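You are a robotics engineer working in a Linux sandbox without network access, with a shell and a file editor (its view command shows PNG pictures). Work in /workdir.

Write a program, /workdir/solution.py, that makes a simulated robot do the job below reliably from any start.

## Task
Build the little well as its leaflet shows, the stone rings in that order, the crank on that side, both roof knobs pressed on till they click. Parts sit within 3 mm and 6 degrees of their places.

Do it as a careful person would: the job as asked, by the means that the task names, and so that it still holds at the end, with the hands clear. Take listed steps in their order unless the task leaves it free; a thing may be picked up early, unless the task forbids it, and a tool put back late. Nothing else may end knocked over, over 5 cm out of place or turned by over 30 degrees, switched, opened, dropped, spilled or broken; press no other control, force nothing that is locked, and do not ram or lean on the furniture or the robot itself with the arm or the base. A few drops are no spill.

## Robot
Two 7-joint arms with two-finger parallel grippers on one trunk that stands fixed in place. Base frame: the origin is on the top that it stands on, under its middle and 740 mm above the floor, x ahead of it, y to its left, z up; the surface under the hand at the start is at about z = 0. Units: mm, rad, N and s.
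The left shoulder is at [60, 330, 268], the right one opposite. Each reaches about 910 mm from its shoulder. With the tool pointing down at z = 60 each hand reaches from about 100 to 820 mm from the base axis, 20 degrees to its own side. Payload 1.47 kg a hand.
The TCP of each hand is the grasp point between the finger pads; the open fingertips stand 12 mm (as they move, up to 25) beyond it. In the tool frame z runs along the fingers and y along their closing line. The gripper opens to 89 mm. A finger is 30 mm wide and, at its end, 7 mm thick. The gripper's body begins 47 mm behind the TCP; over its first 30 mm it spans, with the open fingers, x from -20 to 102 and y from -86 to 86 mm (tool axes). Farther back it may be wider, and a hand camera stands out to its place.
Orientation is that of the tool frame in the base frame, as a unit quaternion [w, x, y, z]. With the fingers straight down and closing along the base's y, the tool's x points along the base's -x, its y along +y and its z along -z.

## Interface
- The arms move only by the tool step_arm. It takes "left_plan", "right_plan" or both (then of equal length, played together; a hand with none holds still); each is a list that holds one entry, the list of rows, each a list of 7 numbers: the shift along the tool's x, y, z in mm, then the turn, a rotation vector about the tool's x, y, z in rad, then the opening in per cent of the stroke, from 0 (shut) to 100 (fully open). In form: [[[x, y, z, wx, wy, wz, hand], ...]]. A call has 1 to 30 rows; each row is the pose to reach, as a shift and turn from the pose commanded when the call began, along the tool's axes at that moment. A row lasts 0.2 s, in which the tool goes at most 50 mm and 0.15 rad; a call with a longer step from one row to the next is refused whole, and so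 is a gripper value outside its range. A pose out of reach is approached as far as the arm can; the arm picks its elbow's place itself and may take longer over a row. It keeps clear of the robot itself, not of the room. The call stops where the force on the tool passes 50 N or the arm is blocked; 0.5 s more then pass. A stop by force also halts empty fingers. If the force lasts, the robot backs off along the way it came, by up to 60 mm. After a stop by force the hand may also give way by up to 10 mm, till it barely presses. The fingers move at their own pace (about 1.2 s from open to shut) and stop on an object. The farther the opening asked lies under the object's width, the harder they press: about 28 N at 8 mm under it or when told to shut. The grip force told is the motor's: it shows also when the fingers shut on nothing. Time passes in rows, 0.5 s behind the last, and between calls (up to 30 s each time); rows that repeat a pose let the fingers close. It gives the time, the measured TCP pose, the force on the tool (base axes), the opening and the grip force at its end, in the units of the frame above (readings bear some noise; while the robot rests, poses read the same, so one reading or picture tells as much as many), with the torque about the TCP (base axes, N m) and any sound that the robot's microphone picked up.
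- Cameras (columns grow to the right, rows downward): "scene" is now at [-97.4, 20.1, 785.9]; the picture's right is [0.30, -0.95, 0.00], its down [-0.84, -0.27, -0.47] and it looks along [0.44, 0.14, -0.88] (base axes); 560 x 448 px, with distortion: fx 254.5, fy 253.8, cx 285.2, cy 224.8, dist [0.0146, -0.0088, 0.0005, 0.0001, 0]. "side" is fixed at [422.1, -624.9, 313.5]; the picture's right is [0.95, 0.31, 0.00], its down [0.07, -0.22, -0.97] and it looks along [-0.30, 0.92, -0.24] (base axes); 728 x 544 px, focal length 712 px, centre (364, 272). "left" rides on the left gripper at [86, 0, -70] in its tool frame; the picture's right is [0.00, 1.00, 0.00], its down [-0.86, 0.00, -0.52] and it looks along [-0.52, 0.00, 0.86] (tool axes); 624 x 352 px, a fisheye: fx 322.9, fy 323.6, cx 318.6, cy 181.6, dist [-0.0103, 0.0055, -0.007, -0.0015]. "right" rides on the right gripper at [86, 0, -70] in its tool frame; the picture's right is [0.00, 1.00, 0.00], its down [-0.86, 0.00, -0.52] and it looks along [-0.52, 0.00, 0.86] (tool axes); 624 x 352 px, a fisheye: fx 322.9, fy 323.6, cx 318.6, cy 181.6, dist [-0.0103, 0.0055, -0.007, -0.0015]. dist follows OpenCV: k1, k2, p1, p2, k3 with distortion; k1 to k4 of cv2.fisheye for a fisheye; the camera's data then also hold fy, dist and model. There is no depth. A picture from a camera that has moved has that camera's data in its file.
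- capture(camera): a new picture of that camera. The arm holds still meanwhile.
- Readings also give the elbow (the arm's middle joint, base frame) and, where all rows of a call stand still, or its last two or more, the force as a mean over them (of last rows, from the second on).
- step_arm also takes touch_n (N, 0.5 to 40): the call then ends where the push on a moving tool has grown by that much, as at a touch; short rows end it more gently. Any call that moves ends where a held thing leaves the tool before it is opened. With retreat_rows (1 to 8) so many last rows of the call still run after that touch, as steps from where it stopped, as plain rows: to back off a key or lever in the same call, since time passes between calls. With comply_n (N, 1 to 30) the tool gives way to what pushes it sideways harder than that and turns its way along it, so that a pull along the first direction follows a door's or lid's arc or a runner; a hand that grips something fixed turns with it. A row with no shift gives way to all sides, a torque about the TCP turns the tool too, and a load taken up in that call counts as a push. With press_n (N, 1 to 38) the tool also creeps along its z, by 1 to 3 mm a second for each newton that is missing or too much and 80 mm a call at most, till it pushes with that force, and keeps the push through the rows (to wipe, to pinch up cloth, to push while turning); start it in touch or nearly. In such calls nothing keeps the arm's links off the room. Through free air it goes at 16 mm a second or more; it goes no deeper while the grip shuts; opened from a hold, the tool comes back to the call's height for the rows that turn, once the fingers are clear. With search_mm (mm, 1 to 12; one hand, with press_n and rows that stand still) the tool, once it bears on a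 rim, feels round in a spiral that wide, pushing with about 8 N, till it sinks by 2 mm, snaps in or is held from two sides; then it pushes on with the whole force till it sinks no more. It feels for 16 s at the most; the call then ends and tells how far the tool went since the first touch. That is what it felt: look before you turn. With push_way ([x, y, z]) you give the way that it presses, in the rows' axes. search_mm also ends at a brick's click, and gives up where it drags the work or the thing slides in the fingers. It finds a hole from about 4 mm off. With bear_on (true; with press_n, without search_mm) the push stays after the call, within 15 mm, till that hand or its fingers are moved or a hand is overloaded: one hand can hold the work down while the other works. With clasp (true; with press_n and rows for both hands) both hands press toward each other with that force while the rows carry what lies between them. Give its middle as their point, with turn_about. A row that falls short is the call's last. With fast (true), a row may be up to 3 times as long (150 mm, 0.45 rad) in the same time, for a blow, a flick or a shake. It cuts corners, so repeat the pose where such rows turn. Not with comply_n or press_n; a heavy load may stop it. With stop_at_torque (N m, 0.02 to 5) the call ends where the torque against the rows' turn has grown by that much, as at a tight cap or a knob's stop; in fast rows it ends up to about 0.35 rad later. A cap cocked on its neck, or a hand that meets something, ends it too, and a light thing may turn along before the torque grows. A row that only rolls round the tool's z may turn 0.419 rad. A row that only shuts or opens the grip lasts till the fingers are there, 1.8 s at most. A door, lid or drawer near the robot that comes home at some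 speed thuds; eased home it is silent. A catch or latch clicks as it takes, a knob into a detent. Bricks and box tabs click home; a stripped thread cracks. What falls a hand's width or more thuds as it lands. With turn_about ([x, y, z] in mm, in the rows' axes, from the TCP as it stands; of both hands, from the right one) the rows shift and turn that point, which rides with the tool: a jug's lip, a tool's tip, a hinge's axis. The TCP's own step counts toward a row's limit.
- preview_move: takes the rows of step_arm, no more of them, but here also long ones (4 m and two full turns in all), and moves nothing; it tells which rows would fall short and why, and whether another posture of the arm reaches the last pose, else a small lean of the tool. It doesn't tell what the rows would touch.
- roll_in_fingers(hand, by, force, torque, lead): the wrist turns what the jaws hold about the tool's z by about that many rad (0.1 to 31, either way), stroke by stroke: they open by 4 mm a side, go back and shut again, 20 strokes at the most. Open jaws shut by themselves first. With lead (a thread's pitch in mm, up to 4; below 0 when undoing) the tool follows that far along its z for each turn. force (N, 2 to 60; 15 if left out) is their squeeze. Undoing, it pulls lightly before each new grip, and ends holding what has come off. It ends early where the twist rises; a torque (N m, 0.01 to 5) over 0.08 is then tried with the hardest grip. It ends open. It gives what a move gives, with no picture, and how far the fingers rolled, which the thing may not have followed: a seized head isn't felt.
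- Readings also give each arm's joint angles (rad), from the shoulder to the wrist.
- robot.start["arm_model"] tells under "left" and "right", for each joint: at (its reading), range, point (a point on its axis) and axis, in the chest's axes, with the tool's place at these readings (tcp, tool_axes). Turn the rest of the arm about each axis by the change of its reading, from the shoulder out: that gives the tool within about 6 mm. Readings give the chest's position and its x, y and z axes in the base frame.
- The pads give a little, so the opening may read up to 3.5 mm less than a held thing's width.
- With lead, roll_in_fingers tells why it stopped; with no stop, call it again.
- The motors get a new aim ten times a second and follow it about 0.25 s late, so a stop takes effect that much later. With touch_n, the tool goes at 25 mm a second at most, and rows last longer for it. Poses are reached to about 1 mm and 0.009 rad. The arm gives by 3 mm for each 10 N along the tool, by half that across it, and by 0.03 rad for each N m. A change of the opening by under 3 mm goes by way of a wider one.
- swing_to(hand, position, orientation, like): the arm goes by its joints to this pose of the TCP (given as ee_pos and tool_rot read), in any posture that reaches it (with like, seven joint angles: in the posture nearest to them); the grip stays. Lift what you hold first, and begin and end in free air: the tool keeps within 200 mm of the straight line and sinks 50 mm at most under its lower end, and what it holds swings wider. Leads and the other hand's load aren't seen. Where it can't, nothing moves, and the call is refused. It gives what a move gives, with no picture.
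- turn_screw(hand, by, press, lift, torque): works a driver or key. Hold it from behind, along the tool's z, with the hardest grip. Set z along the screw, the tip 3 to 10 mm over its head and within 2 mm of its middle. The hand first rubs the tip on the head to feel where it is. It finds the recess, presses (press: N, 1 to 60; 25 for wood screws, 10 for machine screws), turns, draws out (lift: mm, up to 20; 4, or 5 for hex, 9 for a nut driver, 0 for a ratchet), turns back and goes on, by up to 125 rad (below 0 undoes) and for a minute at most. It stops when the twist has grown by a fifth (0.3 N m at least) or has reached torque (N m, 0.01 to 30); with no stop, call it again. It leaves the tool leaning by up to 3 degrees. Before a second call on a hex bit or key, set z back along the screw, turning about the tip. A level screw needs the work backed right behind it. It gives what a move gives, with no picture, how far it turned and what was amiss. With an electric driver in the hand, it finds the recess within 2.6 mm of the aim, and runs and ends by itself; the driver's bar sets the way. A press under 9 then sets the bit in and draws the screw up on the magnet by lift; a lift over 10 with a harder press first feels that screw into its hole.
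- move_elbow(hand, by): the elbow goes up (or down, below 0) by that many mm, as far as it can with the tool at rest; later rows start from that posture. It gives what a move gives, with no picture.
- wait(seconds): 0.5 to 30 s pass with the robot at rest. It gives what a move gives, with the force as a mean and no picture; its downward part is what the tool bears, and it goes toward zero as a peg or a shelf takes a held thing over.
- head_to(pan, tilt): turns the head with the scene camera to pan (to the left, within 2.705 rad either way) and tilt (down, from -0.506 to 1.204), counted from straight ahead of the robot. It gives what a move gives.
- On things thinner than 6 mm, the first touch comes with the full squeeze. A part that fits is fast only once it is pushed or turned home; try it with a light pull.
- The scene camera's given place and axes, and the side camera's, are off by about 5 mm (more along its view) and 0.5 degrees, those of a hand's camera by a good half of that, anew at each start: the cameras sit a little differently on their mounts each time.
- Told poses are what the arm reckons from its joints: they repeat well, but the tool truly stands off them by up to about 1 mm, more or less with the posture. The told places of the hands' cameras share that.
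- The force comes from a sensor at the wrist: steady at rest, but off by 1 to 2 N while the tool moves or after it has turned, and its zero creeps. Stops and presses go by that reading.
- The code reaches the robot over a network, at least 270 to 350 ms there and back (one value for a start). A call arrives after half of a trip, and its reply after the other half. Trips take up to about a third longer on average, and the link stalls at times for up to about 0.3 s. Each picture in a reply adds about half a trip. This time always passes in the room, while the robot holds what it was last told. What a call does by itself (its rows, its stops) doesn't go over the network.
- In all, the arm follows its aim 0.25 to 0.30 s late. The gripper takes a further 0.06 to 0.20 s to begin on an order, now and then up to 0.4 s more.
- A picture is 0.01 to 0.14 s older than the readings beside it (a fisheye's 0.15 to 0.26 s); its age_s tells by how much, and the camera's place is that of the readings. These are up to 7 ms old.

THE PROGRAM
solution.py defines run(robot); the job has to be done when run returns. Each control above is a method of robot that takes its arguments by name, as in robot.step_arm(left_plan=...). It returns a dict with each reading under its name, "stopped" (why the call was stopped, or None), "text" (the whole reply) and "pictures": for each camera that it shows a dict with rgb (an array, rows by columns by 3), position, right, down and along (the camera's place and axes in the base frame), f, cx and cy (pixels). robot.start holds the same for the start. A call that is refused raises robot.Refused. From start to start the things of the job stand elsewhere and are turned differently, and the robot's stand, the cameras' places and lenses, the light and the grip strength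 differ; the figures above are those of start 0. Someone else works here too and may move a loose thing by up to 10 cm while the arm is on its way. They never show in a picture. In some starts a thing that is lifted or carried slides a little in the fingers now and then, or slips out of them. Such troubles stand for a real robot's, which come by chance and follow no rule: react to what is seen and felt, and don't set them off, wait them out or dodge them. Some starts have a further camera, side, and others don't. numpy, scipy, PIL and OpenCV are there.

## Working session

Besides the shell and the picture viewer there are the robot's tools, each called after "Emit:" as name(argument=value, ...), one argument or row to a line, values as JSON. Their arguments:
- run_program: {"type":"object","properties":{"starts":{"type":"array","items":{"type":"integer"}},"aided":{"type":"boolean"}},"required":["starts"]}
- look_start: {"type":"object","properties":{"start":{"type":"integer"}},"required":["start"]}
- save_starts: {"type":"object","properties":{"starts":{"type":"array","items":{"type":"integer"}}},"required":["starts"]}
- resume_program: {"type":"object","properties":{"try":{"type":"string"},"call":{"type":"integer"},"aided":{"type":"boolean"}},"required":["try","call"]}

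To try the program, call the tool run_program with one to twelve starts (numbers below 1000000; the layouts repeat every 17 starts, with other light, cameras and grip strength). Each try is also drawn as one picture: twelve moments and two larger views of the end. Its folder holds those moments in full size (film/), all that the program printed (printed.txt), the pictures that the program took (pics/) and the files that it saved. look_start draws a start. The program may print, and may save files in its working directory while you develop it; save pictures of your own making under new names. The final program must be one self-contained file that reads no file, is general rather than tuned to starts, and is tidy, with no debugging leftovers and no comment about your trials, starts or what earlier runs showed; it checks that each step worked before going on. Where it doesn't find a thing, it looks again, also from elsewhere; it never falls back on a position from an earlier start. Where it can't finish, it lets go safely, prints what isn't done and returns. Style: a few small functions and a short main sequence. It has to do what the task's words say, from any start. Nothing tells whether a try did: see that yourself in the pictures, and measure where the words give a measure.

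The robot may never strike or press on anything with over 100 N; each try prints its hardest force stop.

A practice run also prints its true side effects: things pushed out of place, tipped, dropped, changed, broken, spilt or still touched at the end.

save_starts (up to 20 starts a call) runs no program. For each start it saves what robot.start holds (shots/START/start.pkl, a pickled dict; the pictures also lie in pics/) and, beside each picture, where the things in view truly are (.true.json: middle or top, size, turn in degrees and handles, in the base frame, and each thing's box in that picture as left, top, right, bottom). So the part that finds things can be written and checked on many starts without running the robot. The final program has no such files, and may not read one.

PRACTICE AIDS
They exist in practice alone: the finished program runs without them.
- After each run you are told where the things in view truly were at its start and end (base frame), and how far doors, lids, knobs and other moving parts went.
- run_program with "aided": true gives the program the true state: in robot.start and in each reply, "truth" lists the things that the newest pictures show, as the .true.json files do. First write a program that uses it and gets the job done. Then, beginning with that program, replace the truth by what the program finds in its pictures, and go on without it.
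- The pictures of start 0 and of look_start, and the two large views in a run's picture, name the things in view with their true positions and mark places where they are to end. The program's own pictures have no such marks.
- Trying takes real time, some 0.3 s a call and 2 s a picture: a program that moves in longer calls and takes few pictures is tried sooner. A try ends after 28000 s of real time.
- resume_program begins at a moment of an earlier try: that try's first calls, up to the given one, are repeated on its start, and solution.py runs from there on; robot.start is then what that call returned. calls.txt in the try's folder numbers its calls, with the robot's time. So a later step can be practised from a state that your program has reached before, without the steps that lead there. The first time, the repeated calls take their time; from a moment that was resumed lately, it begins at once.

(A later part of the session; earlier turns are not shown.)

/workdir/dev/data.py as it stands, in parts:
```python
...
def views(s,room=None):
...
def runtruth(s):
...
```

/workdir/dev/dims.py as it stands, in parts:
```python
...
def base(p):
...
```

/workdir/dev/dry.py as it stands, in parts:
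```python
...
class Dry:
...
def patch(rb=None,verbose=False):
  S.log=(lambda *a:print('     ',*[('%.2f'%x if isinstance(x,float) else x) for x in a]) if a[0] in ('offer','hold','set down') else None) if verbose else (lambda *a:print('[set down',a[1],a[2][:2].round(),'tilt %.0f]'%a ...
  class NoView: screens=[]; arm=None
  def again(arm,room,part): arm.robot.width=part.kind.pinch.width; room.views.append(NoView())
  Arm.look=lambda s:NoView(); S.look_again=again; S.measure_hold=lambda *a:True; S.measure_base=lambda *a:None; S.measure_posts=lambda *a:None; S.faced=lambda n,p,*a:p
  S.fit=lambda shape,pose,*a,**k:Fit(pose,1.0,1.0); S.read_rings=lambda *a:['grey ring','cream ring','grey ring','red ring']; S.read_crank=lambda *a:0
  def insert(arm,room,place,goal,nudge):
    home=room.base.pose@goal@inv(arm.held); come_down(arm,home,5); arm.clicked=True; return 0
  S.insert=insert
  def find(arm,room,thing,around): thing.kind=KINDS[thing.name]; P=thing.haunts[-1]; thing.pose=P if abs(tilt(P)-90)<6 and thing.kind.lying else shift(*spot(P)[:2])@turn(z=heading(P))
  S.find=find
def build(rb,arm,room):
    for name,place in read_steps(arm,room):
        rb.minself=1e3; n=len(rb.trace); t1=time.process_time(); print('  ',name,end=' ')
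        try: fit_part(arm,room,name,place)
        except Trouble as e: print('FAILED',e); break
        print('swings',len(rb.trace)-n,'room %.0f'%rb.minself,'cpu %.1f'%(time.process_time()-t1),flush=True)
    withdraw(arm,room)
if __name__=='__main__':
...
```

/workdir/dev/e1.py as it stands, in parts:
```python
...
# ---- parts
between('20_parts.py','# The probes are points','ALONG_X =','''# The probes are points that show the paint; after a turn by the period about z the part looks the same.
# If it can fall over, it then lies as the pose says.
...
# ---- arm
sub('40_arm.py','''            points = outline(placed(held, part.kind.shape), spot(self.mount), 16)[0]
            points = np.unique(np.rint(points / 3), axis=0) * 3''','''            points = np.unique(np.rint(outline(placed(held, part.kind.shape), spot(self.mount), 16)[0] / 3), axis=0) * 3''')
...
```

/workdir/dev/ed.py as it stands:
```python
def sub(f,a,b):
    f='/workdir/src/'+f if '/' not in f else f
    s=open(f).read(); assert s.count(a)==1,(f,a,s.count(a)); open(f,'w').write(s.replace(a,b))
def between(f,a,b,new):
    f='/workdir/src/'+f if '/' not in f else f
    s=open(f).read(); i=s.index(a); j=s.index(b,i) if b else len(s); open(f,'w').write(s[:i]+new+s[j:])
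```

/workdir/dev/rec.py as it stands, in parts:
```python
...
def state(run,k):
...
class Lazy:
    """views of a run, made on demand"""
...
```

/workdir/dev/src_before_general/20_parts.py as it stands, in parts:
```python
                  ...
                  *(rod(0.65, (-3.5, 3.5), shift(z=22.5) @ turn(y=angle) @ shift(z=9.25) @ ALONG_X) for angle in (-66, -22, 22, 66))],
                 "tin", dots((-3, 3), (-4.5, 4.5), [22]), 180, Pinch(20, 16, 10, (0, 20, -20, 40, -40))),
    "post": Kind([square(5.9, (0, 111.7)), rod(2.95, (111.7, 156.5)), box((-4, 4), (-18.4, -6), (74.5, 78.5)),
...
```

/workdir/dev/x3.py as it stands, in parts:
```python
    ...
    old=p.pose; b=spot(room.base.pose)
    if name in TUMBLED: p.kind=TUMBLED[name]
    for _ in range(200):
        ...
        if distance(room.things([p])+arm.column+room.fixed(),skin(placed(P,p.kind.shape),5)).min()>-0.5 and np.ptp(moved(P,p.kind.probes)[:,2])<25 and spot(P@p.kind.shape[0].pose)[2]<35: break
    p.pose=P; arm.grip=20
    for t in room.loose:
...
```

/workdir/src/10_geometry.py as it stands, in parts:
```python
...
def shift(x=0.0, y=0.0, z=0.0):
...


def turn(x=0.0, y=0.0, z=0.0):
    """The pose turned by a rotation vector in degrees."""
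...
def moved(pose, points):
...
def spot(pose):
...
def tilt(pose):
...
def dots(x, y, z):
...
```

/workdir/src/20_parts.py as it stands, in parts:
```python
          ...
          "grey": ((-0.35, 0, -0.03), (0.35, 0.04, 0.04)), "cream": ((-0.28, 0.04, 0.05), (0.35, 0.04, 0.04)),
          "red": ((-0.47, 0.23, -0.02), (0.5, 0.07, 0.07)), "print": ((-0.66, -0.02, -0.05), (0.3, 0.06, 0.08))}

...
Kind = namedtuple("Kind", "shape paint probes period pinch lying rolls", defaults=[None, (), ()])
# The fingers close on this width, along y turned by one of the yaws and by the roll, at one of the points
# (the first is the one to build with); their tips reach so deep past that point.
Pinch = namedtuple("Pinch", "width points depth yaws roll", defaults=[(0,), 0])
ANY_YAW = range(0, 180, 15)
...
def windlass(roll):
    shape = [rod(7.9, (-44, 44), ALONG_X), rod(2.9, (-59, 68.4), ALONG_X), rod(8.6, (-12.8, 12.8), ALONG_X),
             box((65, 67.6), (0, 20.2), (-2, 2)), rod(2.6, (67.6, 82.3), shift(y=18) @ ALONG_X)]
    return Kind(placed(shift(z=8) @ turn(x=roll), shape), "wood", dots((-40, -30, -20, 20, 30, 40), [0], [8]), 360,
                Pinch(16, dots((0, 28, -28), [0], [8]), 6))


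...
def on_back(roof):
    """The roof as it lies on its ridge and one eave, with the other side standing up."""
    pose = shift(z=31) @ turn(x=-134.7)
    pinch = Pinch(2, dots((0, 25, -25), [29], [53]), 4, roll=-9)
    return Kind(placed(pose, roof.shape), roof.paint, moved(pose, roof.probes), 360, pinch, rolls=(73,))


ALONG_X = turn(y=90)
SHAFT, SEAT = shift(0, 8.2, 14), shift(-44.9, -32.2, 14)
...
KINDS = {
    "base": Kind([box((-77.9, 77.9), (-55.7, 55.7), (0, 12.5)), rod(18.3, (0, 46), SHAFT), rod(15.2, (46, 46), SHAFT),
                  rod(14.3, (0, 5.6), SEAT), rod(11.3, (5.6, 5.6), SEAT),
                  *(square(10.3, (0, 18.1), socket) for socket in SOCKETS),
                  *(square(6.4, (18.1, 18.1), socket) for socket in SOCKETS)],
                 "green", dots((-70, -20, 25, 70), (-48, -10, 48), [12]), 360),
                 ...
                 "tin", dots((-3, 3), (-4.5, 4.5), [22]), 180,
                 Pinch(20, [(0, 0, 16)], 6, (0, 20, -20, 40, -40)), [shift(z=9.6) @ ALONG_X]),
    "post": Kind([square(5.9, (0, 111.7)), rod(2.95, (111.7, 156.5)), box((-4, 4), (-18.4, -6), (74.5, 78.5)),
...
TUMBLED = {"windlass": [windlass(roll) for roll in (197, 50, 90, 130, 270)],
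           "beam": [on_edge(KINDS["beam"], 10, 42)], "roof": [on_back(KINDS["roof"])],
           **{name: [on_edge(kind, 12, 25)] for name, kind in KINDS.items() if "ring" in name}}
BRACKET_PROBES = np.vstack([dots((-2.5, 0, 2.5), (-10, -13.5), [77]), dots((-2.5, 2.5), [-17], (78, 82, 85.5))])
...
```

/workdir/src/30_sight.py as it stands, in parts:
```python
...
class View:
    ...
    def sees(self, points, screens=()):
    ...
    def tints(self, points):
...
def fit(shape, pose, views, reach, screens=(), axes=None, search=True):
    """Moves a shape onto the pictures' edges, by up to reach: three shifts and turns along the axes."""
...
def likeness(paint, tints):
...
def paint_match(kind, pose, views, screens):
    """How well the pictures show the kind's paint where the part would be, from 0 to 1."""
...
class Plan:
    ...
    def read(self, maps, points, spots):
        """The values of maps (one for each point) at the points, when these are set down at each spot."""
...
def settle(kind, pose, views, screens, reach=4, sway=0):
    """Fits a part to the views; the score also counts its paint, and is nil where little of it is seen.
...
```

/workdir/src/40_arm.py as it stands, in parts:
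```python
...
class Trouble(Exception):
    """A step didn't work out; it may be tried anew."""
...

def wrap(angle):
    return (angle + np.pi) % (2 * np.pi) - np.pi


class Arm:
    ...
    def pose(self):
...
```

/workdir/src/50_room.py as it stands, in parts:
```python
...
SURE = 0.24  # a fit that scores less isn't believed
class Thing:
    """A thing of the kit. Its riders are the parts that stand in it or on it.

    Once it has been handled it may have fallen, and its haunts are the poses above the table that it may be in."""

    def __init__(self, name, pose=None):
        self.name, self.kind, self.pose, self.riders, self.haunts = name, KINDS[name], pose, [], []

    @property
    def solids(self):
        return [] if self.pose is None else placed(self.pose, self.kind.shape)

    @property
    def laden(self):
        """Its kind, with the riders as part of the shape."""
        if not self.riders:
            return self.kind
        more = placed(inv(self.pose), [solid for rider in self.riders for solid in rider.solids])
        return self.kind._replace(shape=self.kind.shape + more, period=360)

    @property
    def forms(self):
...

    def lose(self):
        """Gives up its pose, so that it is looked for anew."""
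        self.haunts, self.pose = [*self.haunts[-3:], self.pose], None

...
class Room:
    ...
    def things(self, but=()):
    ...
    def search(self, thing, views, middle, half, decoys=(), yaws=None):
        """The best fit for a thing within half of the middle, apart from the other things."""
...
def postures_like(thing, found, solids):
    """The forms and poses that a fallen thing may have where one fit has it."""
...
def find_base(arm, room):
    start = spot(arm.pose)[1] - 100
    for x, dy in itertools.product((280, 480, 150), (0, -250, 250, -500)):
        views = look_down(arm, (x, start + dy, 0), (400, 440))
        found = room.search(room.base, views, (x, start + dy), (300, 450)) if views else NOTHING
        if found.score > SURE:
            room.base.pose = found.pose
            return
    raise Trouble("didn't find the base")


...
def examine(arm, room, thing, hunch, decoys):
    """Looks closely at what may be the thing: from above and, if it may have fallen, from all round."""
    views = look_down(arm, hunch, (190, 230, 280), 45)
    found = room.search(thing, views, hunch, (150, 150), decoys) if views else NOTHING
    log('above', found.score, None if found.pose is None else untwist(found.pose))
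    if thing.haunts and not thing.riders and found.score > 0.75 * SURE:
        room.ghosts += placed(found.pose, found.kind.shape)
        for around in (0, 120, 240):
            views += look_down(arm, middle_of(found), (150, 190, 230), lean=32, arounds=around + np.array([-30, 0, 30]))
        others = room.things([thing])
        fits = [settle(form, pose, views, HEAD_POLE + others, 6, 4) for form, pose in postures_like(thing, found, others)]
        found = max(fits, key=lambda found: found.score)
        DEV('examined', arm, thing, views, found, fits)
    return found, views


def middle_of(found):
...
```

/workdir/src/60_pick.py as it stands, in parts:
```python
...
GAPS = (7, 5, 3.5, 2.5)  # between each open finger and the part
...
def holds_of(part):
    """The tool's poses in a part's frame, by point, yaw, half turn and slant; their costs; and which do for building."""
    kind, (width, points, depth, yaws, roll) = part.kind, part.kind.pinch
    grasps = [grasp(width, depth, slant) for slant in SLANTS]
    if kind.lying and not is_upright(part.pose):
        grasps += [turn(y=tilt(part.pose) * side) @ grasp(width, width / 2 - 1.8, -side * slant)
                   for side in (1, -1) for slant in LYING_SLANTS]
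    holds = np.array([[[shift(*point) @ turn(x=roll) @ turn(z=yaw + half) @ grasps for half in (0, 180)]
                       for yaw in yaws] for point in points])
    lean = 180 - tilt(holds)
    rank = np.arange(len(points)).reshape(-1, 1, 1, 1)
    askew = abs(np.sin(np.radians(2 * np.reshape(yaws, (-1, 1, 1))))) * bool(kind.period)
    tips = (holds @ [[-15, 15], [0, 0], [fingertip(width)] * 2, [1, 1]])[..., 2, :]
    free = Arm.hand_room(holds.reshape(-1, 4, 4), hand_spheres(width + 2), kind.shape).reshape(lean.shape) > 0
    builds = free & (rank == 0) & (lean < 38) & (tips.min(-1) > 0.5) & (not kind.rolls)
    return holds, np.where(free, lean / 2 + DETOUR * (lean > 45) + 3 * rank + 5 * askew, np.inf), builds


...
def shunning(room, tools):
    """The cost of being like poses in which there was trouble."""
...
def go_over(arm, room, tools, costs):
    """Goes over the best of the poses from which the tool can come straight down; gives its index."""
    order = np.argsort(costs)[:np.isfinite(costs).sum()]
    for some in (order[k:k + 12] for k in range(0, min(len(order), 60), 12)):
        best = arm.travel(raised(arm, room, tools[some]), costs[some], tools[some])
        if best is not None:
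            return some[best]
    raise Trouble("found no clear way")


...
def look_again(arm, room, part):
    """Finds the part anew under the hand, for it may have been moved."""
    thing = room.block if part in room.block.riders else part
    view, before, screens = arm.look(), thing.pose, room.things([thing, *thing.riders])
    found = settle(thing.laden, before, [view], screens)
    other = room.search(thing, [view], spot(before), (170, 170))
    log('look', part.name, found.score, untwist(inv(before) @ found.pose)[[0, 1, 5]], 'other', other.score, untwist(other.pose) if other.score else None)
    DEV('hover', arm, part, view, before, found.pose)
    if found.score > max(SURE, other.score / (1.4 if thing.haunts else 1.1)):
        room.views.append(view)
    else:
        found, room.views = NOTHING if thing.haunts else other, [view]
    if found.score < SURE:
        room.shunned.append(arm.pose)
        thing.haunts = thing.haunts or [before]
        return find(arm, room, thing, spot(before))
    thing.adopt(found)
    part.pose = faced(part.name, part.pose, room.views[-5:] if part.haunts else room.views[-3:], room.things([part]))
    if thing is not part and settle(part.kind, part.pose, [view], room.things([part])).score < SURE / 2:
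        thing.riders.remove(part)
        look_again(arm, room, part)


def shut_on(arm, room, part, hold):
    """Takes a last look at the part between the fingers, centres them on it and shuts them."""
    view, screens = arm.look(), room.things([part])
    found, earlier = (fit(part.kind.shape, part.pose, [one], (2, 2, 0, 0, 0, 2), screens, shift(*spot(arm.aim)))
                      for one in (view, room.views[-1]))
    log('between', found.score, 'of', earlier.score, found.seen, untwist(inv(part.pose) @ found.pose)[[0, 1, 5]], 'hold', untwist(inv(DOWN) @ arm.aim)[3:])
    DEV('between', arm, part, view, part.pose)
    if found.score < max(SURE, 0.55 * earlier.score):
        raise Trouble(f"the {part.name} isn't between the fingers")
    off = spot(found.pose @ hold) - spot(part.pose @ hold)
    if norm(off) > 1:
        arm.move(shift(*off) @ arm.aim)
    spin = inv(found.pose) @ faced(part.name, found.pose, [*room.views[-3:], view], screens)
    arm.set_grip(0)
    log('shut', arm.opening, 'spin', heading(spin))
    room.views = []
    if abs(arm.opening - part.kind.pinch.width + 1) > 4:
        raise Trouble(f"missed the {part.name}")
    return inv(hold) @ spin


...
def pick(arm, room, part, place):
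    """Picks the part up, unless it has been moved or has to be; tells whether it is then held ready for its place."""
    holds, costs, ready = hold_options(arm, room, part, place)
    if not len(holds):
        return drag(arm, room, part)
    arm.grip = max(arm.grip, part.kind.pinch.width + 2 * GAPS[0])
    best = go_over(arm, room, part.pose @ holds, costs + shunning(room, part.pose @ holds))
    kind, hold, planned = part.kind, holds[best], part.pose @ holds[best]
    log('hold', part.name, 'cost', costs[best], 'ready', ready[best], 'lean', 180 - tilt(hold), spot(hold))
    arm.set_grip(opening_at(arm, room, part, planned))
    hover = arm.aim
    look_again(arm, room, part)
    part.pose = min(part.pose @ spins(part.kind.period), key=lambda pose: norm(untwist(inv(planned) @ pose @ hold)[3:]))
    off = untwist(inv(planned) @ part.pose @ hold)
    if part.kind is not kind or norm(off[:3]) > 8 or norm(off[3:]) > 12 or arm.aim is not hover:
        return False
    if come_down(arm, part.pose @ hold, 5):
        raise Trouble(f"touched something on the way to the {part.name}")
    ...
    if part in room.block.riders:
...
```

View /workdir/dev/m.png

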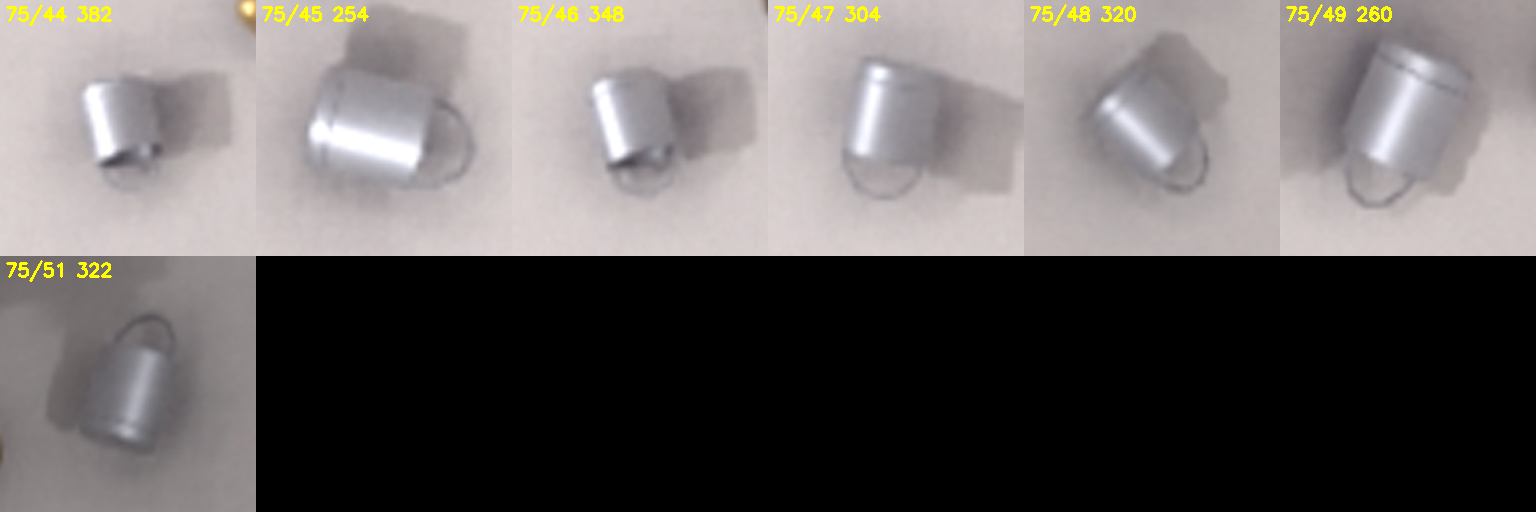

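```bash
cd /workdir/dev && export OMP_NUM_THREADS=1 OPENBLAS_NUM_THREADS=1 && cat > z5.py <<'E'
from rec import *
Z=Lazy('025_start75'); vs=[Z[k] for k in (44,45,46,47,48,49,51)]
K=KINDS['pail']; c=np.array([389,-65,10.])
best=max((fit(K.shape,shift(*c[:2])@turn(z=y)@shift(-16.5)@K.lying[0]@turn(z=r),vs,(4,4,0,0,0,10),(),shift(*c)) for y in range(0,360,20) for r in (0,45,90,135)),key=lambda f:f.score)
P=best.pose; print(best.score,P)
for v in vs:
    body=v.tints(moved(P,dots((-3,3),(-4,0,4),(6,11,16))))
    print('edge %.2f'%fit(K.shape,P,[v],(2,2,0,0,0,5)).score,'paint %.2f'%paint_match(K,P,[v],[]),body.mean(0),body.std(0),'like %.2f'%likeness('tin',body).mean())
# upright pails
for s in range(0,17,2):
    arm,V=views(s); T=runtruth(s); P=T['pail'][0]; out=[]
    for v in V[:4]:
        if v.sees(spot(P)[None])[0]:
            Q=fit(K.shape,P,[v],(6,6,0,0,0,10)).pose
            out.append([v.tints(moved(Q,dots((-3,3),(-4.5,4.5),[z]))).mean(0) for z in (22,14)])
    print(s,*np.mean(out,0))
E
python3 z5.py
```

```text
0.28781992108018944 [[  0.21  -0.     0.98 375.42]
 [  0.98   0.    -0.21 -63.21]
 [ -0.     1.     0.     9.6 ]
 [  0.     0.     0.     1.  ]]
edge 0.36 paint 0.47 [-0.18 -0.04 -0.06] [0.24 0.02 0.01] like 0.22
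edge 0.36 paint 0.17 [ 0.04 -0.05 -0.06] [0.28 0.01 0.  ] like 0.11
edge 0.35 paint 0.50 [-0.19 -0.04 -0.06] [0.21 0.02 0.01] like 0.22
edge 0.28 paint 0.16 [-0.16 -0.04 -0.06] [0.23 0.02 0.  ] like 0.21
edge 0.30 paint 0.13 [-0.03 -0.05 -0.06] [0.18 0.01 0.01] like 0.10
edge 0.33 paint 0.17 [-0.04 -0.05 -0.06] [0.19 0.01 0.  ] like 0.12
edge 0.30 paint 0.16 [-0.05 -0.04 -0.06] [0.18 0.01 0.  ] like 0.12
0 [-0.72 -0.02 -0.1 ] [-0.62 -0.02 -0.09]
2 [-0.73  0.01 -0.09] [-0.55 -0.01 -0.06]
4 [-0.49 -0.   -0.07] [-0.37 -0.01 -0.05]
6 [-0.66 -0.02 -0.11] [-0.51 -0.03 -0.09]
8 [-0.63 -0.03 -0.11] [-0.4  -0.04 -0.08]
10 [-0.33 -0.01 -0.05] [-0.63 -0.01 -0.09]
12 [-0.58 -0.02 -0.11] [-0.39 -0.03 -0.07]
14 [-0.78 -0.03 -0.08] [-0.55 -0.04 -0.06]
16 [-0.57 -0.04 -0.08] [-0.48 -0.04 -0.07]
```

```bash
cd /workdir && export OMP_NUM_THREADS=1 OPENBLAS_NUM_THREADS=1 && python3 - <<'E'
import sys; sys.path.insert(0,'dev')
from ed import *
sub('20_parts.py','''"print": ((-0.66, -0.02, -0.05), (0.3, 0.06, 0.08))}''','''"print": ((-0.66, -0.02, -0.05), (0.3, 0.06, 0.08)),
          "lit tin": ((-0.2, -0.04, -0.065), (0.35, 0.025, 0.035))}''')
sub('20_parts.py','''           **{name: [on_edge''','''           "pail": [KINDS["pail"]._replace(paint="lit tin", probes=dots((-3, 3), (-4, 4), (6, 16)))],
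           **{name: [on_edge''')
E
./build.sh dev/log.py; cd dev; cat > z6.py <<'E'
from rec import *
import time
Z=Lazy('025_start75'); arm,room,steps=state('025_start75',4)
pail=[p for p in room.parts if p.name=='pail'][0]; pail.haunts=[pail.pose,room.base.pose@SEAT]; pail.pose=None
x,y,_=spot(room.base.pose); print(x,y)
for k in range(44,53):
    v=Z[k]; t=time.process_time(); f=room.search(pail,[v],(x,y),np.array([324,344]))
    print(k,'%.2f'%f.score,None if f.pose is None else (middle_of(f),tilt(f.pose),f.kind.paint),'cpu %.1f'%(time.process_time()-t))
    if k==45: f0=f
vs=[Z[k] for k in (45,47,48,49)]; t=time.process_time()
fits=[settle(form,pose,vs,[],6,4) for form,pose in postures_like(pail,f0,room.things([pail]))]
for f in sorted(fits,key=lambda f:-f.score)[:8]: print('%.2f'%f.score,f.kind.paint,spot(f.pose),f.pose[:3,2])
print(time.process_time()-t)
E
python3 z6.py
```

```text
238.27475420110093 147.81846787021763
44 0.25 (array([387.79, -65.05,   9.6 ]), np.float64(90.0), 'lit tin') cpu 8.0
45 0.23 (array([ 325.62, -193.19,    9.6 ]), np.float64(90.0), 'tin') cpu 8.2
46 0.27 (array([387.23, -63.91,   9.6 ]), np.float64(90.0), 'lit tin') cpu 8.1
47 0.28 (array([385.11, -70.56,  11.  ]), np.float64(0.0), 'lit tin') cpu 8.6
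48 0.28 (array([386.93, -59.25,   9.6 ]), np.float64(90.0), 'lit tin') cpu 8.0
49 0.22 (array([388.19, -57.11,   9.6 ]), np.float64(90.0), 'lit tin') cpu 8.0
50 0.14 (array([ 268.85, -195.06,    9.6 ]), np.float64(90.0), 'tin') cpu 4.2
51 0.22 (array([385.42, -59.65,   9.6 ]), np.float64(90.0), 'lit tin') cpu 8.0
52 0.25 (array([208.  , 178.92,  37.58]), np.float64(34.96971882454066), 'tin') cpu 8.1
0.17 tin [ 327.61 -170.25    9.6 ] [-0.06 -1.    0.  ]
0.17 tin [ 327.61 -170.25    9.6 ] [-0.06 -1.    0.  ]
0.14 tin [ 327.52 -168.74    9.6 ] [ 0.18 -0.98  0.  ]
0.10 tin [ 322.41 -175.86    9.6 ] [-0.45 -0.89  0.  ]
0.10 tin [ 338.38 -180.7     9.6 ] [-0.96 -0.28  0.  ]
0.08 tin [ 335.75 -176.22    9.6 ] [-0.86 -0.51  0.  ]
0.07 tin [ 328.38 -180.96    0.  ] [0. 0. 1.]
0.07 tin [ 328.72 -181.01    0.  ] [0. 0. 1.]
9.593686723000005
```

```bash
cd /workdir && export OMP_NUM_THREADS=1 OPENBLAS_NUM_THREADS=1 && python3 - <<'E'
import sys; sys.path.insert(0,'dev')
from ed import *
sub('20_parts.py','''(0, 20, -20, 40, -40)), [shift(z=9.6) @ ALONG_X]),''','''(0, 20, -20, 40, -40))),''')
sub('20_parts.py','''probes=dots((-3, 3), (-4, 4), (6, 16)))],''','''probes=dots((-3, 3), (-4, 4), (6, 16)),
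                                           lying=[shift(z=9.6) @ ALONG_X @ turn(z=roll) for roll in (90, 30, 150)])],''')
E
./build.sh dev/log.py; cd dev; sed -i 's/if k==45: f0=f/if k==44: f0=f/' z6.py; python3 z6.py
```

```text
238.27475420110093 147.81846787021763
44 0.30 (array([388.1 , -64.82,   9.6 ]), np.float64(90.0), 'lit tin') cpu 5.4
45 0.27 (array([386.29, -65.56,   9.6 ]), np.float64(90.0), 'lit tin') cpu 5.3
46 0.29 (array([387.75, -64.7 ,   9.6 ]), np.float64(90.0), 'lit tin') cpu 5.7
47 0.28 (array([385.11, -70.56,  11.  ]), np.float64(0.0), 'lit tin') cpu 5.9
48 0.24 (array([386.37, -65.23,   9.6 ]), np.float64(90.0), 'lit tin') cpu 5.5
49 0.22 (array([388.27, -57.33,   9.6 ]), np.float64(90.0), 'lit tin') cpu 5.8
50 0.10 (array([ 235.81, -192.67,   22.  ]), np.float64(8.537736462515939e-07), 'tin') cpu 1.9
51 0.25 (array([384.6, -66.5,   9.6]), np.float64(90.0), 'lit tin') cpu 5.4
52 0.25 (array([208.  , 178.92,  37.58]), np.float64(34.96971882454066), 'tin') cpu 5.7
0.25 lit tin [375.34 -63.22   9.6 ] [ 0.98 -0.2   0.  ]
0.25 lit tin [375.37 -63.01   9.6 ] [ 0.98 -0.21  0.  ]
0.25 lit tin [375.37 -63.01   9.6 ] [ 0.98 -0.21  0.  ]
0.24 lit tin [375.27 -63.32   9.6 ] [ 0.99 -0.16  0.  ]
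0.24 lit tin [375.36 -63.05   9.6 ] [ 0.98 -0.2   0.  ]
0.23 lit tin [375.3  -62.84   9.6 ] [ 0.98 -0.22  0.  ]
0.19 lit tin [376.67 -56.56   9.6 ] [ 0.98 -0.19  0.  ]
0.18 lit tin [397.61 -67.45   9.6 ] [-0.98  0.18  0.  ]
13.094641089
```

```bash
cd /workdir && python3 - <<'E'
import sys; sys.path.insert(0,'dev')
from ed import *
sub('50_room.py','''    def lose(self):''','''    @property
    def sure(self):
        """The least score that is believed; what may have fallen is looked at from all round, where false fits fail."""
        return SURE * (0.8 if self.haunts else 1)

    def lose(self):''')
sub('50_room.py','''            if found.score > SURE:
                room.ghosts = []''','''            if found.score > thing.sure:
                room.ghosts = []''')
sub('50_room.py','found.score > 0.75 * SURE:','found.score > 0.7 * SURE:')
sub('60_pick.py','found.score > max(SURE, other.score /','found.score > max(thing.sure, other.score /')
sub('60_pick.py','''    if found.score < SURE:
        room.shunned''','''    if found.score < thing.sure:
        room.shunned''')
sub('60_pick.py','found.score < max(SURE, 0.55','found.score < max(part.sure, 0.55')
E
./build.sh dev/log.py dev/drops.py; cd dev; export OMP_NUM_THREADS=1 OPENBLAS_NUM_THREADS=1; (timeout 500 python3 x3.py $(seq 1 14) > o1.txt 2>&1 & timeout 500 python3 x3.py $(seq 15 28) > o2.txt 2>&1; wait); cat o1.txt o2.txt | cut -c1-260
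```

```text
Traceback (most recent call last):
  File "/workdir/dev/x3.py", line 19, in <module>
    if name=='post' and skin(placed(P,p.kind.shape),5)[:,2].min()<-1: continue
                        ~~~~^^^^^^^^^^^^^^^^^^^^^^^^^^
  File "/workdir/solution.py", line 174, in skin
    return np.vstack([outline(solids, eye, step)[0] for eye in 1e4 * np.eye(3)[1:]])
                      ~~~~~~~^^^^^^^^^^^^^^^^^^^
  File "/workdir/solution.py", line 167, in outline
    runs = [moved(solid.pose, run) for solid in solids for run in curves(solid, local(solid, eye), step)]
                                                                                ~~~~~^^^^^^^^^^^^
  File "/workdir/solution.py", line 104, in local
    return (points - solid.pose[:3, 3]) @ solid.pose[:3, :3]
            ~~~~~~~^~~~~~~~~~~~~~~~~~~
ValueError: operands could not be broadcast together with shapes (3,) (1,4) 
Traceback (most recent call last):
  File "/workdir/dev/x3.py", line 16, in <module>
    at=spot(old)+(b-spot(old))*dice.choice([0,dice.uniform(),1])+dice.normal(0,35,3); rest=p.kind.lying if p.kind.lying is not None else np.eye(4)
                                                                                                           ^^^^^^^^^^^^
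AttributeError: 'list' object has no attribute 'lying'
```

```bash
cd /workdir/dev && python3 - <<'E'
s=open('x3.py').read()
s=s.replace("p.kind=TUMBLED[name]","p.kind=TUMBLED[name][0]").replace("rest=p.kind.lying if p.kind.lying is not None else np.eye(4)","rest=p.kind.lying[dice.integers(len(p.kind.lying))] if p.kind.lying else np.eye(4)")
s=s.replace("    p.pose=P; arm.grip=20","    p.pose=P; p.haunts=[old]; arm.grip=20")
open('x3.py','w').write(s)
s=open('dry.py').read()
s=s.replace("if a[0]=='hold' else None); S.DEV","if a[0]=='hold' else print('[drag',*a[1:],']',end=' ') if a[0]=='drag' else None); S.DEV")
s=s.replace("  S.find=find","""  S.find=find
  _drag=S.drag
  def drag(arm,room,part):
    ways=[]; log0=S.log; S.log=lambda *a:(ways.append(a[2]),log0(*a)); arm.robot.width=0
    try: _drag(arm,room,part)
    finally: S.log=log0
    part.pose=shift(*ways[0]*0.6)@part.haunts[-1]
  S.drag=drag""")
open('dry.py','w').write(s)
E
export OMP_NUM_THREADS=1 OPENBLAS_NUM_THREADS=1; (timeout 500 python3 x3.py $(seq 1 14) > o1.txt 2>&1 & timeout 500 python3 x3.py $(seq 15 28) > o2.txt 2>&1; wait); cat o1.txt o2.txt | cut -c1-300
```

```text
1 layout 8 post at [ 56. 173.  29.] axis [ 0.5 -0.9  0. ] [post lean 38 c 79] [set down post [246. -40.] tilt 0] [post lean 0 c 3] ok 6
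2 layout 14 pail at [  84. -112.   10.] axis [-0.9  0.4  0. ] [drag pail [  7.76 -28.98   0.  ] [365.41 139.61  43.88] 0.0 ] [drag pail [30.  0.  0.] [370.07 122.22  43.88] 0.0 ] [drag pail [30.  0.  0.] [388.07 122.22  43.88] 0.0 ] [drag pail [30.  0.  0.] [406.07 122.22  43.88] 0.0 ] [drag pail [3
3 layout 13 grey ring at [-142.  152.   27.] axis [0. 0. 1.] Trying anew: found no clear way
[post lean 8 c 57] [set down post [246. 420.] tilt 0] [post lean 0 c 53] [set down post [246. -40.] tilt 0] [post lean 0 c 53] [set down post [426. 340.] tilt 0] [grey ring lean 52 c 156] [set down grey ring [406. -20.] tilt 0] [grey ring lean 0 c 3] ok 22
4 layout 12 knob at [ 83. -59.   7.] axis [ 0.4  0.8 -0.4] [drag knob [30.  0.  0.] [371.94 141.35  43.12] 24.0 ] [knob lean 58 c 128] [set down knob [290. -38.] tilt 28] [knob lean 8 c 5] ok 17
5 layout 11 knob at [-46. -89.   7.] axis [-0.9  0.4  0.1] [drag knob [ -0. -30.   0.] [238.7  108.68  43.2 ] 24.0 ] Trying anew: found no clear way
Trying anew: found no clear way
Trying anew: found no clear way
Trying anew: found no clear way
Trying anew: found no clear way
Trying anew: found no clear way
Trying anew: found no clear way
Trying anew: found no clear way
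Trying anew: found no clear way
Trying anew: found no clear way
FAILED gave up on the knob
6 layout 7 post at [ 18. 117.  29.] axis [ 0.4 -0.9 -0.2] [post lean 41 c 96] [set down post [256. -90.] tilt 0] [post lean 0 c 4] ok 5
7 layout 16 windlass at [117. -40.  10.] axis [ 0.4 -0.3  0.9] [drag windlass [ 21.21 -21.21   0.  ] [372.16 130.35  41.37] 0.0 ] [drag windlass [  7.76 -28.98   0.  ] [384.88 117.63  41.37] 0.0 ] [drag windlass [-28.98  -7.76   0.  ] [389.54 100.24  41.37] 0.0 ] [drag windlass [-25.98 -15.     0.  
8 layout 12 pail at [  26. -357.   10.] axis [-0.9  0.4  0. ] [drag pail [30.  0.  0.] [ 307.9  -154.85   43.88] 0.0 ] [drag pail [30.  0.  0.] [ 325.9  -154.85   43.88] 0.0 ] [drag pail [30.  0.  0.] [ 343.9  -154.85   43.88] 0.0 ] [drag pail [30.  0.  0.] [ 361.9  -154.85   43.88] 0.0 ] [drag pail
9 layout 7 knob at [129. -86.   7.] axis [ 0.6 -0.7 -0.4] [knob lean 74 c 134] [set down knob [248. -86.] tilt 90] [knob lean 32 c 77] [set down knob [258. -93.] tilt 22] [knob lean 8 c 4] ok 19
10 layout 13 knob at [ 170. -312.    7.] axis [-0.9 -0.5  0.1] [knob lean 28 c 79] [set down knob [347. -42.] tilt 14] [knob lean 8 c 4] ok 13
11 layout 2 red ring at [ -71. -155.   29.] axis [0. 0. 1.] [red ring lean 0 c 53] [set down red ring [356. -58.] tilt 25] [red ring lean 0 c 2] ok 9
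12 layout 10 pail at [169. -90.  10.] axis [0.8 0.6 0. ] [drag pail [ -7.76 -28.98   0.  ] [458.48 113.18  43.88] 0.0 ] [drag pail [-30.   0.   0.] [453.83  95.8   43.88] 0.0 ] [drag pail [-25.98  15.     0.  ] [435.83  95.8   43.88] 0.0 ] [drag pail [-21.21  21.21   0.  ] [420.24 104.8   43.88] 0.0
13 layout 15 knob at [-127.  161.    7.] axis [-0.7 -0.6 -0.4] [drag knob [30.  0.  0.] [168.   365.57  42.92] 42.0 ] [drag knob [30.  0.  0.] [179.37 360.01  43.12] 24.0 ] [drag knob [15.   25.98  0.  ] [197.37 360.01  43.12] 24.0 ] [drag knob [15.   25.98  0.  ] [206.37 375.6   43.12] 24.0 ] [drag
14 layout 2 knob at [  94. -243.    7.] axis [ 0.1 -0.9 -0.4] [knob lean 82 c 132] [set down knob [350. -32.] tilt 90] [knob lean 40 c 80] [set down knob [348. -44.] tilt 28] [knob lean 8 c 4] ok 17
15 layout 15 beam at [172.  19.   8.] axis [0. 0. 1.] [beam lean 0 c 53] [set down beam [261. -43.] tilt 42] [beam lean 0 c 3] ok 6
16 layout 9 post at [33. 67. 33.] axis [ 0.7 -0.7  0. ] [post lean 32 c 51] ok 2
17 layout 12 knob at [-104. -193.    7.] axis [-0.7 -0.6 -0.4] [knob lean 92 c 135] [set down knob [370. -32.] tilt 90] [knob lean 32 c 78] [set down knob [369. -42.] tilt 22] [knob lean 8 c 4] ok 19
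18 layout 15 post at [-36.  74.  20.] axis [-0.6 -0.7  0.2] [post lean 19 c 36] ok 3
19 layout 10 post at [-66.  14.  19.] axis [-1.  -0.3 -0.2] [post lean 41 c 99] [set down post [346. -40.] tilt 0] [post lean 0 c 3] ok 5
20 layout 15 pail at [-39. -90.  16.] axis [-0.5  0.7  0.5] [drag pail [ -0. -30.   0.] [244.86 113.22  54.35] 0.0 ] [drag pail [ -0. -30.   0.] [244.86  95.22  54.35] 0.0 ] [pail lean 35 c 87] [set down pail [269. -37.] tilt 22] [pail lean 8 c 10] ok 15
21 layout 5 knob at [ 69. -52.   7.] axis [-0.8  0.4 -0.4] Trying anew: found no clear way
[knob lean 32 c 81] ok 7
22 layout 13 post at [-62.  94.  31.] axis [-0.7  0.6 -0.3] [other lean 0 c 52] [set down other [266. -40.] tilt 0] [post lean 107 c 157] [set down post [418.  36.] tilt 90] [post lean 32 c 62] Trying anew: found no clear way
[set down post [386. -20.] tilt 0] [post lean 0 c 4] ok 13
23 layout 0 beam at [116.  17.   8.] axis [0. 0. 1.] [beam lean 0 c 53] [set down beam [279. -95.] tilt 42] [beam lean 0 c 2] ok 5
24 layout 6 pail at [ 44. -43.  27.] axis [ 0.9 -0.4 -0.2] [drag pail [30.  0.  0.] [284.57 104.54  61.34] 0.0 ] [pail lean 67 c 142] [set down pail [300. -87.] tilt 28] [pail lean 16 c 16] ok 10
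25 layout 8 red ring at [-238. -152.   29.] axis [0. 0. 1.] [drag red ring [15.   25.98  0.  ] [65.02 48.66 84.17] 51.99999999999997 ] [red ring lean 42 c 99] [set down red ring [216. -22.] tilt 25] [red ring lean 0 c 3] ok 11
26 layout 14 post at [ 39. 173.  26.] axis [-0.6 -0.8 -0.2] [post lean 61 c 150] [set down post [206.  50.] tilt 0] [post lean 0 c 4] ok 5
27 layout 0 beam at [182. -43.   8.] axis [0. 0. 1.] [beam lean 0 c 55] [set down beam [271. -93.] tilt 42] [beam lean 0 c 3] ok 6
28 layout 11 knob at [-108.  -75.    7.] axis [ 0.4 -0.8 -0.4] [knob lean 74 c 133] [set down knob [258. -35.] tilt 90] [knob lean 32 c 77] [set down knob [268. -43.] tilt 22] [knob lean 8 c 4] ok 18
```

```bash
cd /workdir && grep "^13 " -A3 dev/o1.txt | cut -c1-1500 | head -5; python3 - <<'E'
import sys; sys.path.insert(0,'dev')
from ed import *
sub('20_parts.py','''# The fingers close on this width, along y turned by one of the yaws and by the roll, at one of the points
# (the first is the one to build with); their tips reach so deep past that point.
Pinch = namedtuple("Pinch", "width points depth yaws roll", defaults=[(0,), 0])''','''# The fingers close on this width, along y turned by one of the yaws and of the rolls, at one of the points
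# (the first is the one to build with); their tips reach so deep past that point.
Pinch = namedtuple("Pinch", "width points depth yaws rolls", defaults=[(0,), (0,)])''')
sub('20_parts.py','roll=-9)','rolls=(-9,))')
sub('20_parts.py','Pinch(16, dots((0, 28, -28), [0], [8]), 6))','Pinch(16, dots((0, 28, -28), [0], [8]), 6, rolls=(0, 15, -15, 30, -30)))')
sub('20_parts.py','''probes=dots((-3, 3), (-4, 4), (6, 16)),
''','''probes=dots((-3, 3), (-4, 4), (6, 16)), pinch=Pinch(20, [(0, 0, 16)], 6, ANY_YAW),
''')
sub('60_pick.py','(width, points, depth, yaws, roll) =','(width, points, depth, yaws, rolls) =')
sub('60_pick.py','''                       for yaw in yaws] for point in points])''','''                       for yaw in yaws] for point in points for roll in rolls])''')
sub('60_pick.py','rank = np.arange(len(points)).reshape(-1, 1, 1, 1)','rank = np.arange(len(holds)).reshape(-1, 1, 1, 1) // len(rolls)')
sub('40_arm.py','''def wrap(angle):''','''class NoWay(Trouble):
    """There is no clear way to a place."""


def wrap(angle):''')
sub('60_pick.py','raise Trouble("found no clear way")','raise NoWay("found no clear way")')
sub('60_pick.py','''    if not len(holds):
        return drag(arm, room, part)
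    arm.grip = max(arm.grip, part.kind.pinch.width + 2 * GAPS[0])
    best = go_over(arm, room, part.pose @ holds, costs + shunning(room, part.pose @ holds))
''','''    arm.grip = max(arm.grip, part.kind.pinch.width + 2 * GAPS[0])
    try:
        best = go_over(arm, room, part.pose @ holds, costs + shunning(room, part.pose @ holds))
    except NoWay:
        return drag(arm, room, part)
''')
E
./build.sh dev/log.py dev/drops.py; cd dev; export OMP_NUM_THREADS=1 OPENBLAS_NUM_THREADS=1; (timeout 500 python3 x3.py 2 5 7 29 30 31 32 33 34 35 36 > o1.txt 2>&1 & timeout 500 python3 x3.py 8 12 13 37 38 39 40 41 42 43 > o2.txt 2>&1; wait); cat o1.txt o2.txt | sed 's/ \+/ /g' | cut -c1-500
```

```text
13 layout 15 knob at [-127.  161.    7.] axis [-0.7 -0.6 -0.4] [drag knob [30.  0.  0.] [168.   365.57  42.92] 42.0 ] [drag knob [30.  0.  0.] [179.37 360.01  43.12] 24.0 ] [drag knob [15.   25.98  0.  ] [197.37 360.01  43.12] 24.0 ] [drag knob [15.   25.98  0.  ] [206.37 375.6   43.12] 24.0 ] [drag knob [21.21 21.21  0.  ] [215.37 391.19  43.12] 24.0 ] [drag knob [28.98  7.76  0.  ] [228.1  403.92  43.12] 24.0 ] [drag knob [28.98  7.76  0.  ] [243.26 408.57  42.31] 16.0 ] [knob lean 116 c 156] [set down knob [354. -36.] tilt 90] [knob lean 32 c 78] [set down knob [349. -40.] tilt 22] [knob lean 8 c 4] ok 39
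14 layout 2 knob at [  94. -243.    7.] axis [ 0.1 -0.9 -0.4] [knob lean 82 c 132] [set down knob [350. -32.] tilt 90] [knob lean 40 c 80] [set down knob [348. -44.] tilt 28] [knob lean 8 c 4] ok 17
2 layout 14 pail at [ 84. -112. 10.] axis [-0.9 0.4 0. ] [pail lean 56 c 120] [set down pail [210. 53.] tilt 28] [pail lean 8 c 15] ok 7
5 layout 11 knob at [-46. -89. 7.] axis [-0.9 0.4 0.1] [drag knob [ -0. -30. 0.] [238.7 108.68 43.2 ] 24.0 ] [drag knob [ -0. -30. 0.] [239.08 93.01 42.39] 16.0 ] [knob lean 44 c 95] [set down knob [266. -36.] tilt 28] [knob lean 8 c 5] ok 20
7 layout 16 windlass at [117. -40. 10.] axis [ 0.4 -0.3 0.9] [windlass lean 38 c 31] ok 2
29 layout 15 grey ring at [ -22. -210. 27.] axis [0. 0. 1.] [grey ring lean 0 c 52] [set down grey ring [230. -49.] tilt 25] [grey ring lean 0 c 3] ok 8
30 layout 1 pail at [ 43. -159. 10.] axis [-0.5 0.9 0. ] [pail lean 40 c 91] [set down pail [ 68. 604.] tilt 22] [pail lean 0 c 3] ok 9
31 layout 9 knob at [-102. -243. 7.] axis [ 0.9 0.3 -0.4] [knob lean 58 c 126] [set down knob [207. -90.] tilt 90] [knob lean 32 c 75] [set down knob [298. -93.] tilt 22] [knob lean 8 c 4] ok 19
32 layout 14 red ring at [ 5. -90. 29.] axis [0. 0. 1.] [red ring lean 0 c 52] [set down red ring [224. 60.] tilt 25] [red ring lean 0 c 3] ok 8
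33 layout 14 post at [-28. 19. 27.] axis [0.7 0.7 0.2] [post lean 19 c 52] ok 2
34 layout 1 grey ring at [ -0. -249. 27.] axis [0. 0. 1.] [grey ring lean 16 c 60] [set down grey ring [286. 398.] tilt 25] [grey ring lean 0 c 6] ok 8
35 layout 1 pail at [ 126. -265. 10.] axis [ 1. -0.1 0. ] [pail lean 32 c 86] [set down pail [368. 361.] tilt 14] [pail lean 0 c 3] ok 10
36 layout 6 pail at [ -42. -121. 10.] axis [-1. -0.2 0. ] [pail lean 66 c 128] [set down pail [293. -86.] tilt 28] [pail lean 16 c 16] ok 8
8 layout 12 pail at [ 26. -357. 10.] axis [-0.9 0.4 0. ] [pail lean 32 c 84] [set down pail [367. -38.] tilt 14] [pail lean 8 c 10] ok 9
12 layout 10 pail at [169. -90. 10.] axis [0.8 0.6 0. ] [pail lean 56 c 123] [set down pail [350. -37.] tilt 28] [pail lean 8 c 10] ok 8
13 layout 15 knob at [-127. 161. 7.] axis [-0.7 -0.6 -0.4] [drag knob [30. 0. 0.] [168. 365.57 42.92] 42.0 ] [drag knob [30. 0. 0.] [179.37 360.01 43.12] 24.0 ] [drag knob [15. 25.98 0. ] [197.37 360.01 43.12] 24.0 ] [drag knob [15. 25.98 0. ] [206.37 375.6 43.12] 24.0 ] [drag knob [21.21 21.21 0. ] [215.37 391.19 43.12] 24.0 ] [drag knob [28.98 7.76 0. ] [228.1 403.92 43.12] 24.0 ] [drag knob [28.98 7.76 0. ] [243.26 408.57 42.31] 16.0 ] [knob lean 116 c 156] [set down knob [354. -36.] tilt 90]
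37 layout 2 beam at [ 78. 100. 15.] axis [0.1 0.1 1. ] [beam lean 0 c 58] [set down beam [261. -43.] tilt 42] [beam lean 0 c 3] ok 6
38 layout 4 post at [-56. -12. 19.] axis [ 0.4 -0.9 0. ] [post lean 40 c 124] [set down post [286. -40.] tilt 0] [post lean 0 c 3] ok 5
39 layout 16 post at [ 38. 208. 18.] axis [ 0.3 -0.9 0.2] [post lean 28 c 72] [set down post [236. -90.] tilt 0] [post lean 0 c 4] ok 7
40 layout 9 roof at [ 88. 176. 18.] axis [0.5 0.3 0.8] [roof lean 18 c 74] [set down roof [ 279. -100.] tilt 73] [roof lean 0 c 3] ok 6
41 layout 11 knob at [ 64. -199. 7.] axis [-0.5 0.8 0.1] [knob lean 44 c 109] [set down knob [362. -38.] tilt 28] [knob lean 8 c 5] ok 13
42 layout 1 knob at [115. -18. 7.] axis [ 0.1 -0.9 -0.4] [knob lean 58 c 154] [set down knob [368. 364.] tilt 28] [knob lean 8 c 5] ok 13
43 layout 8 beam at [ 70. -84. 19.] axis [0.5 0.1 0.9] [beam lean 8 c 61] [set down beam [241. -43.] tilt 42] [beam lean 0 c 3] ok 6
```

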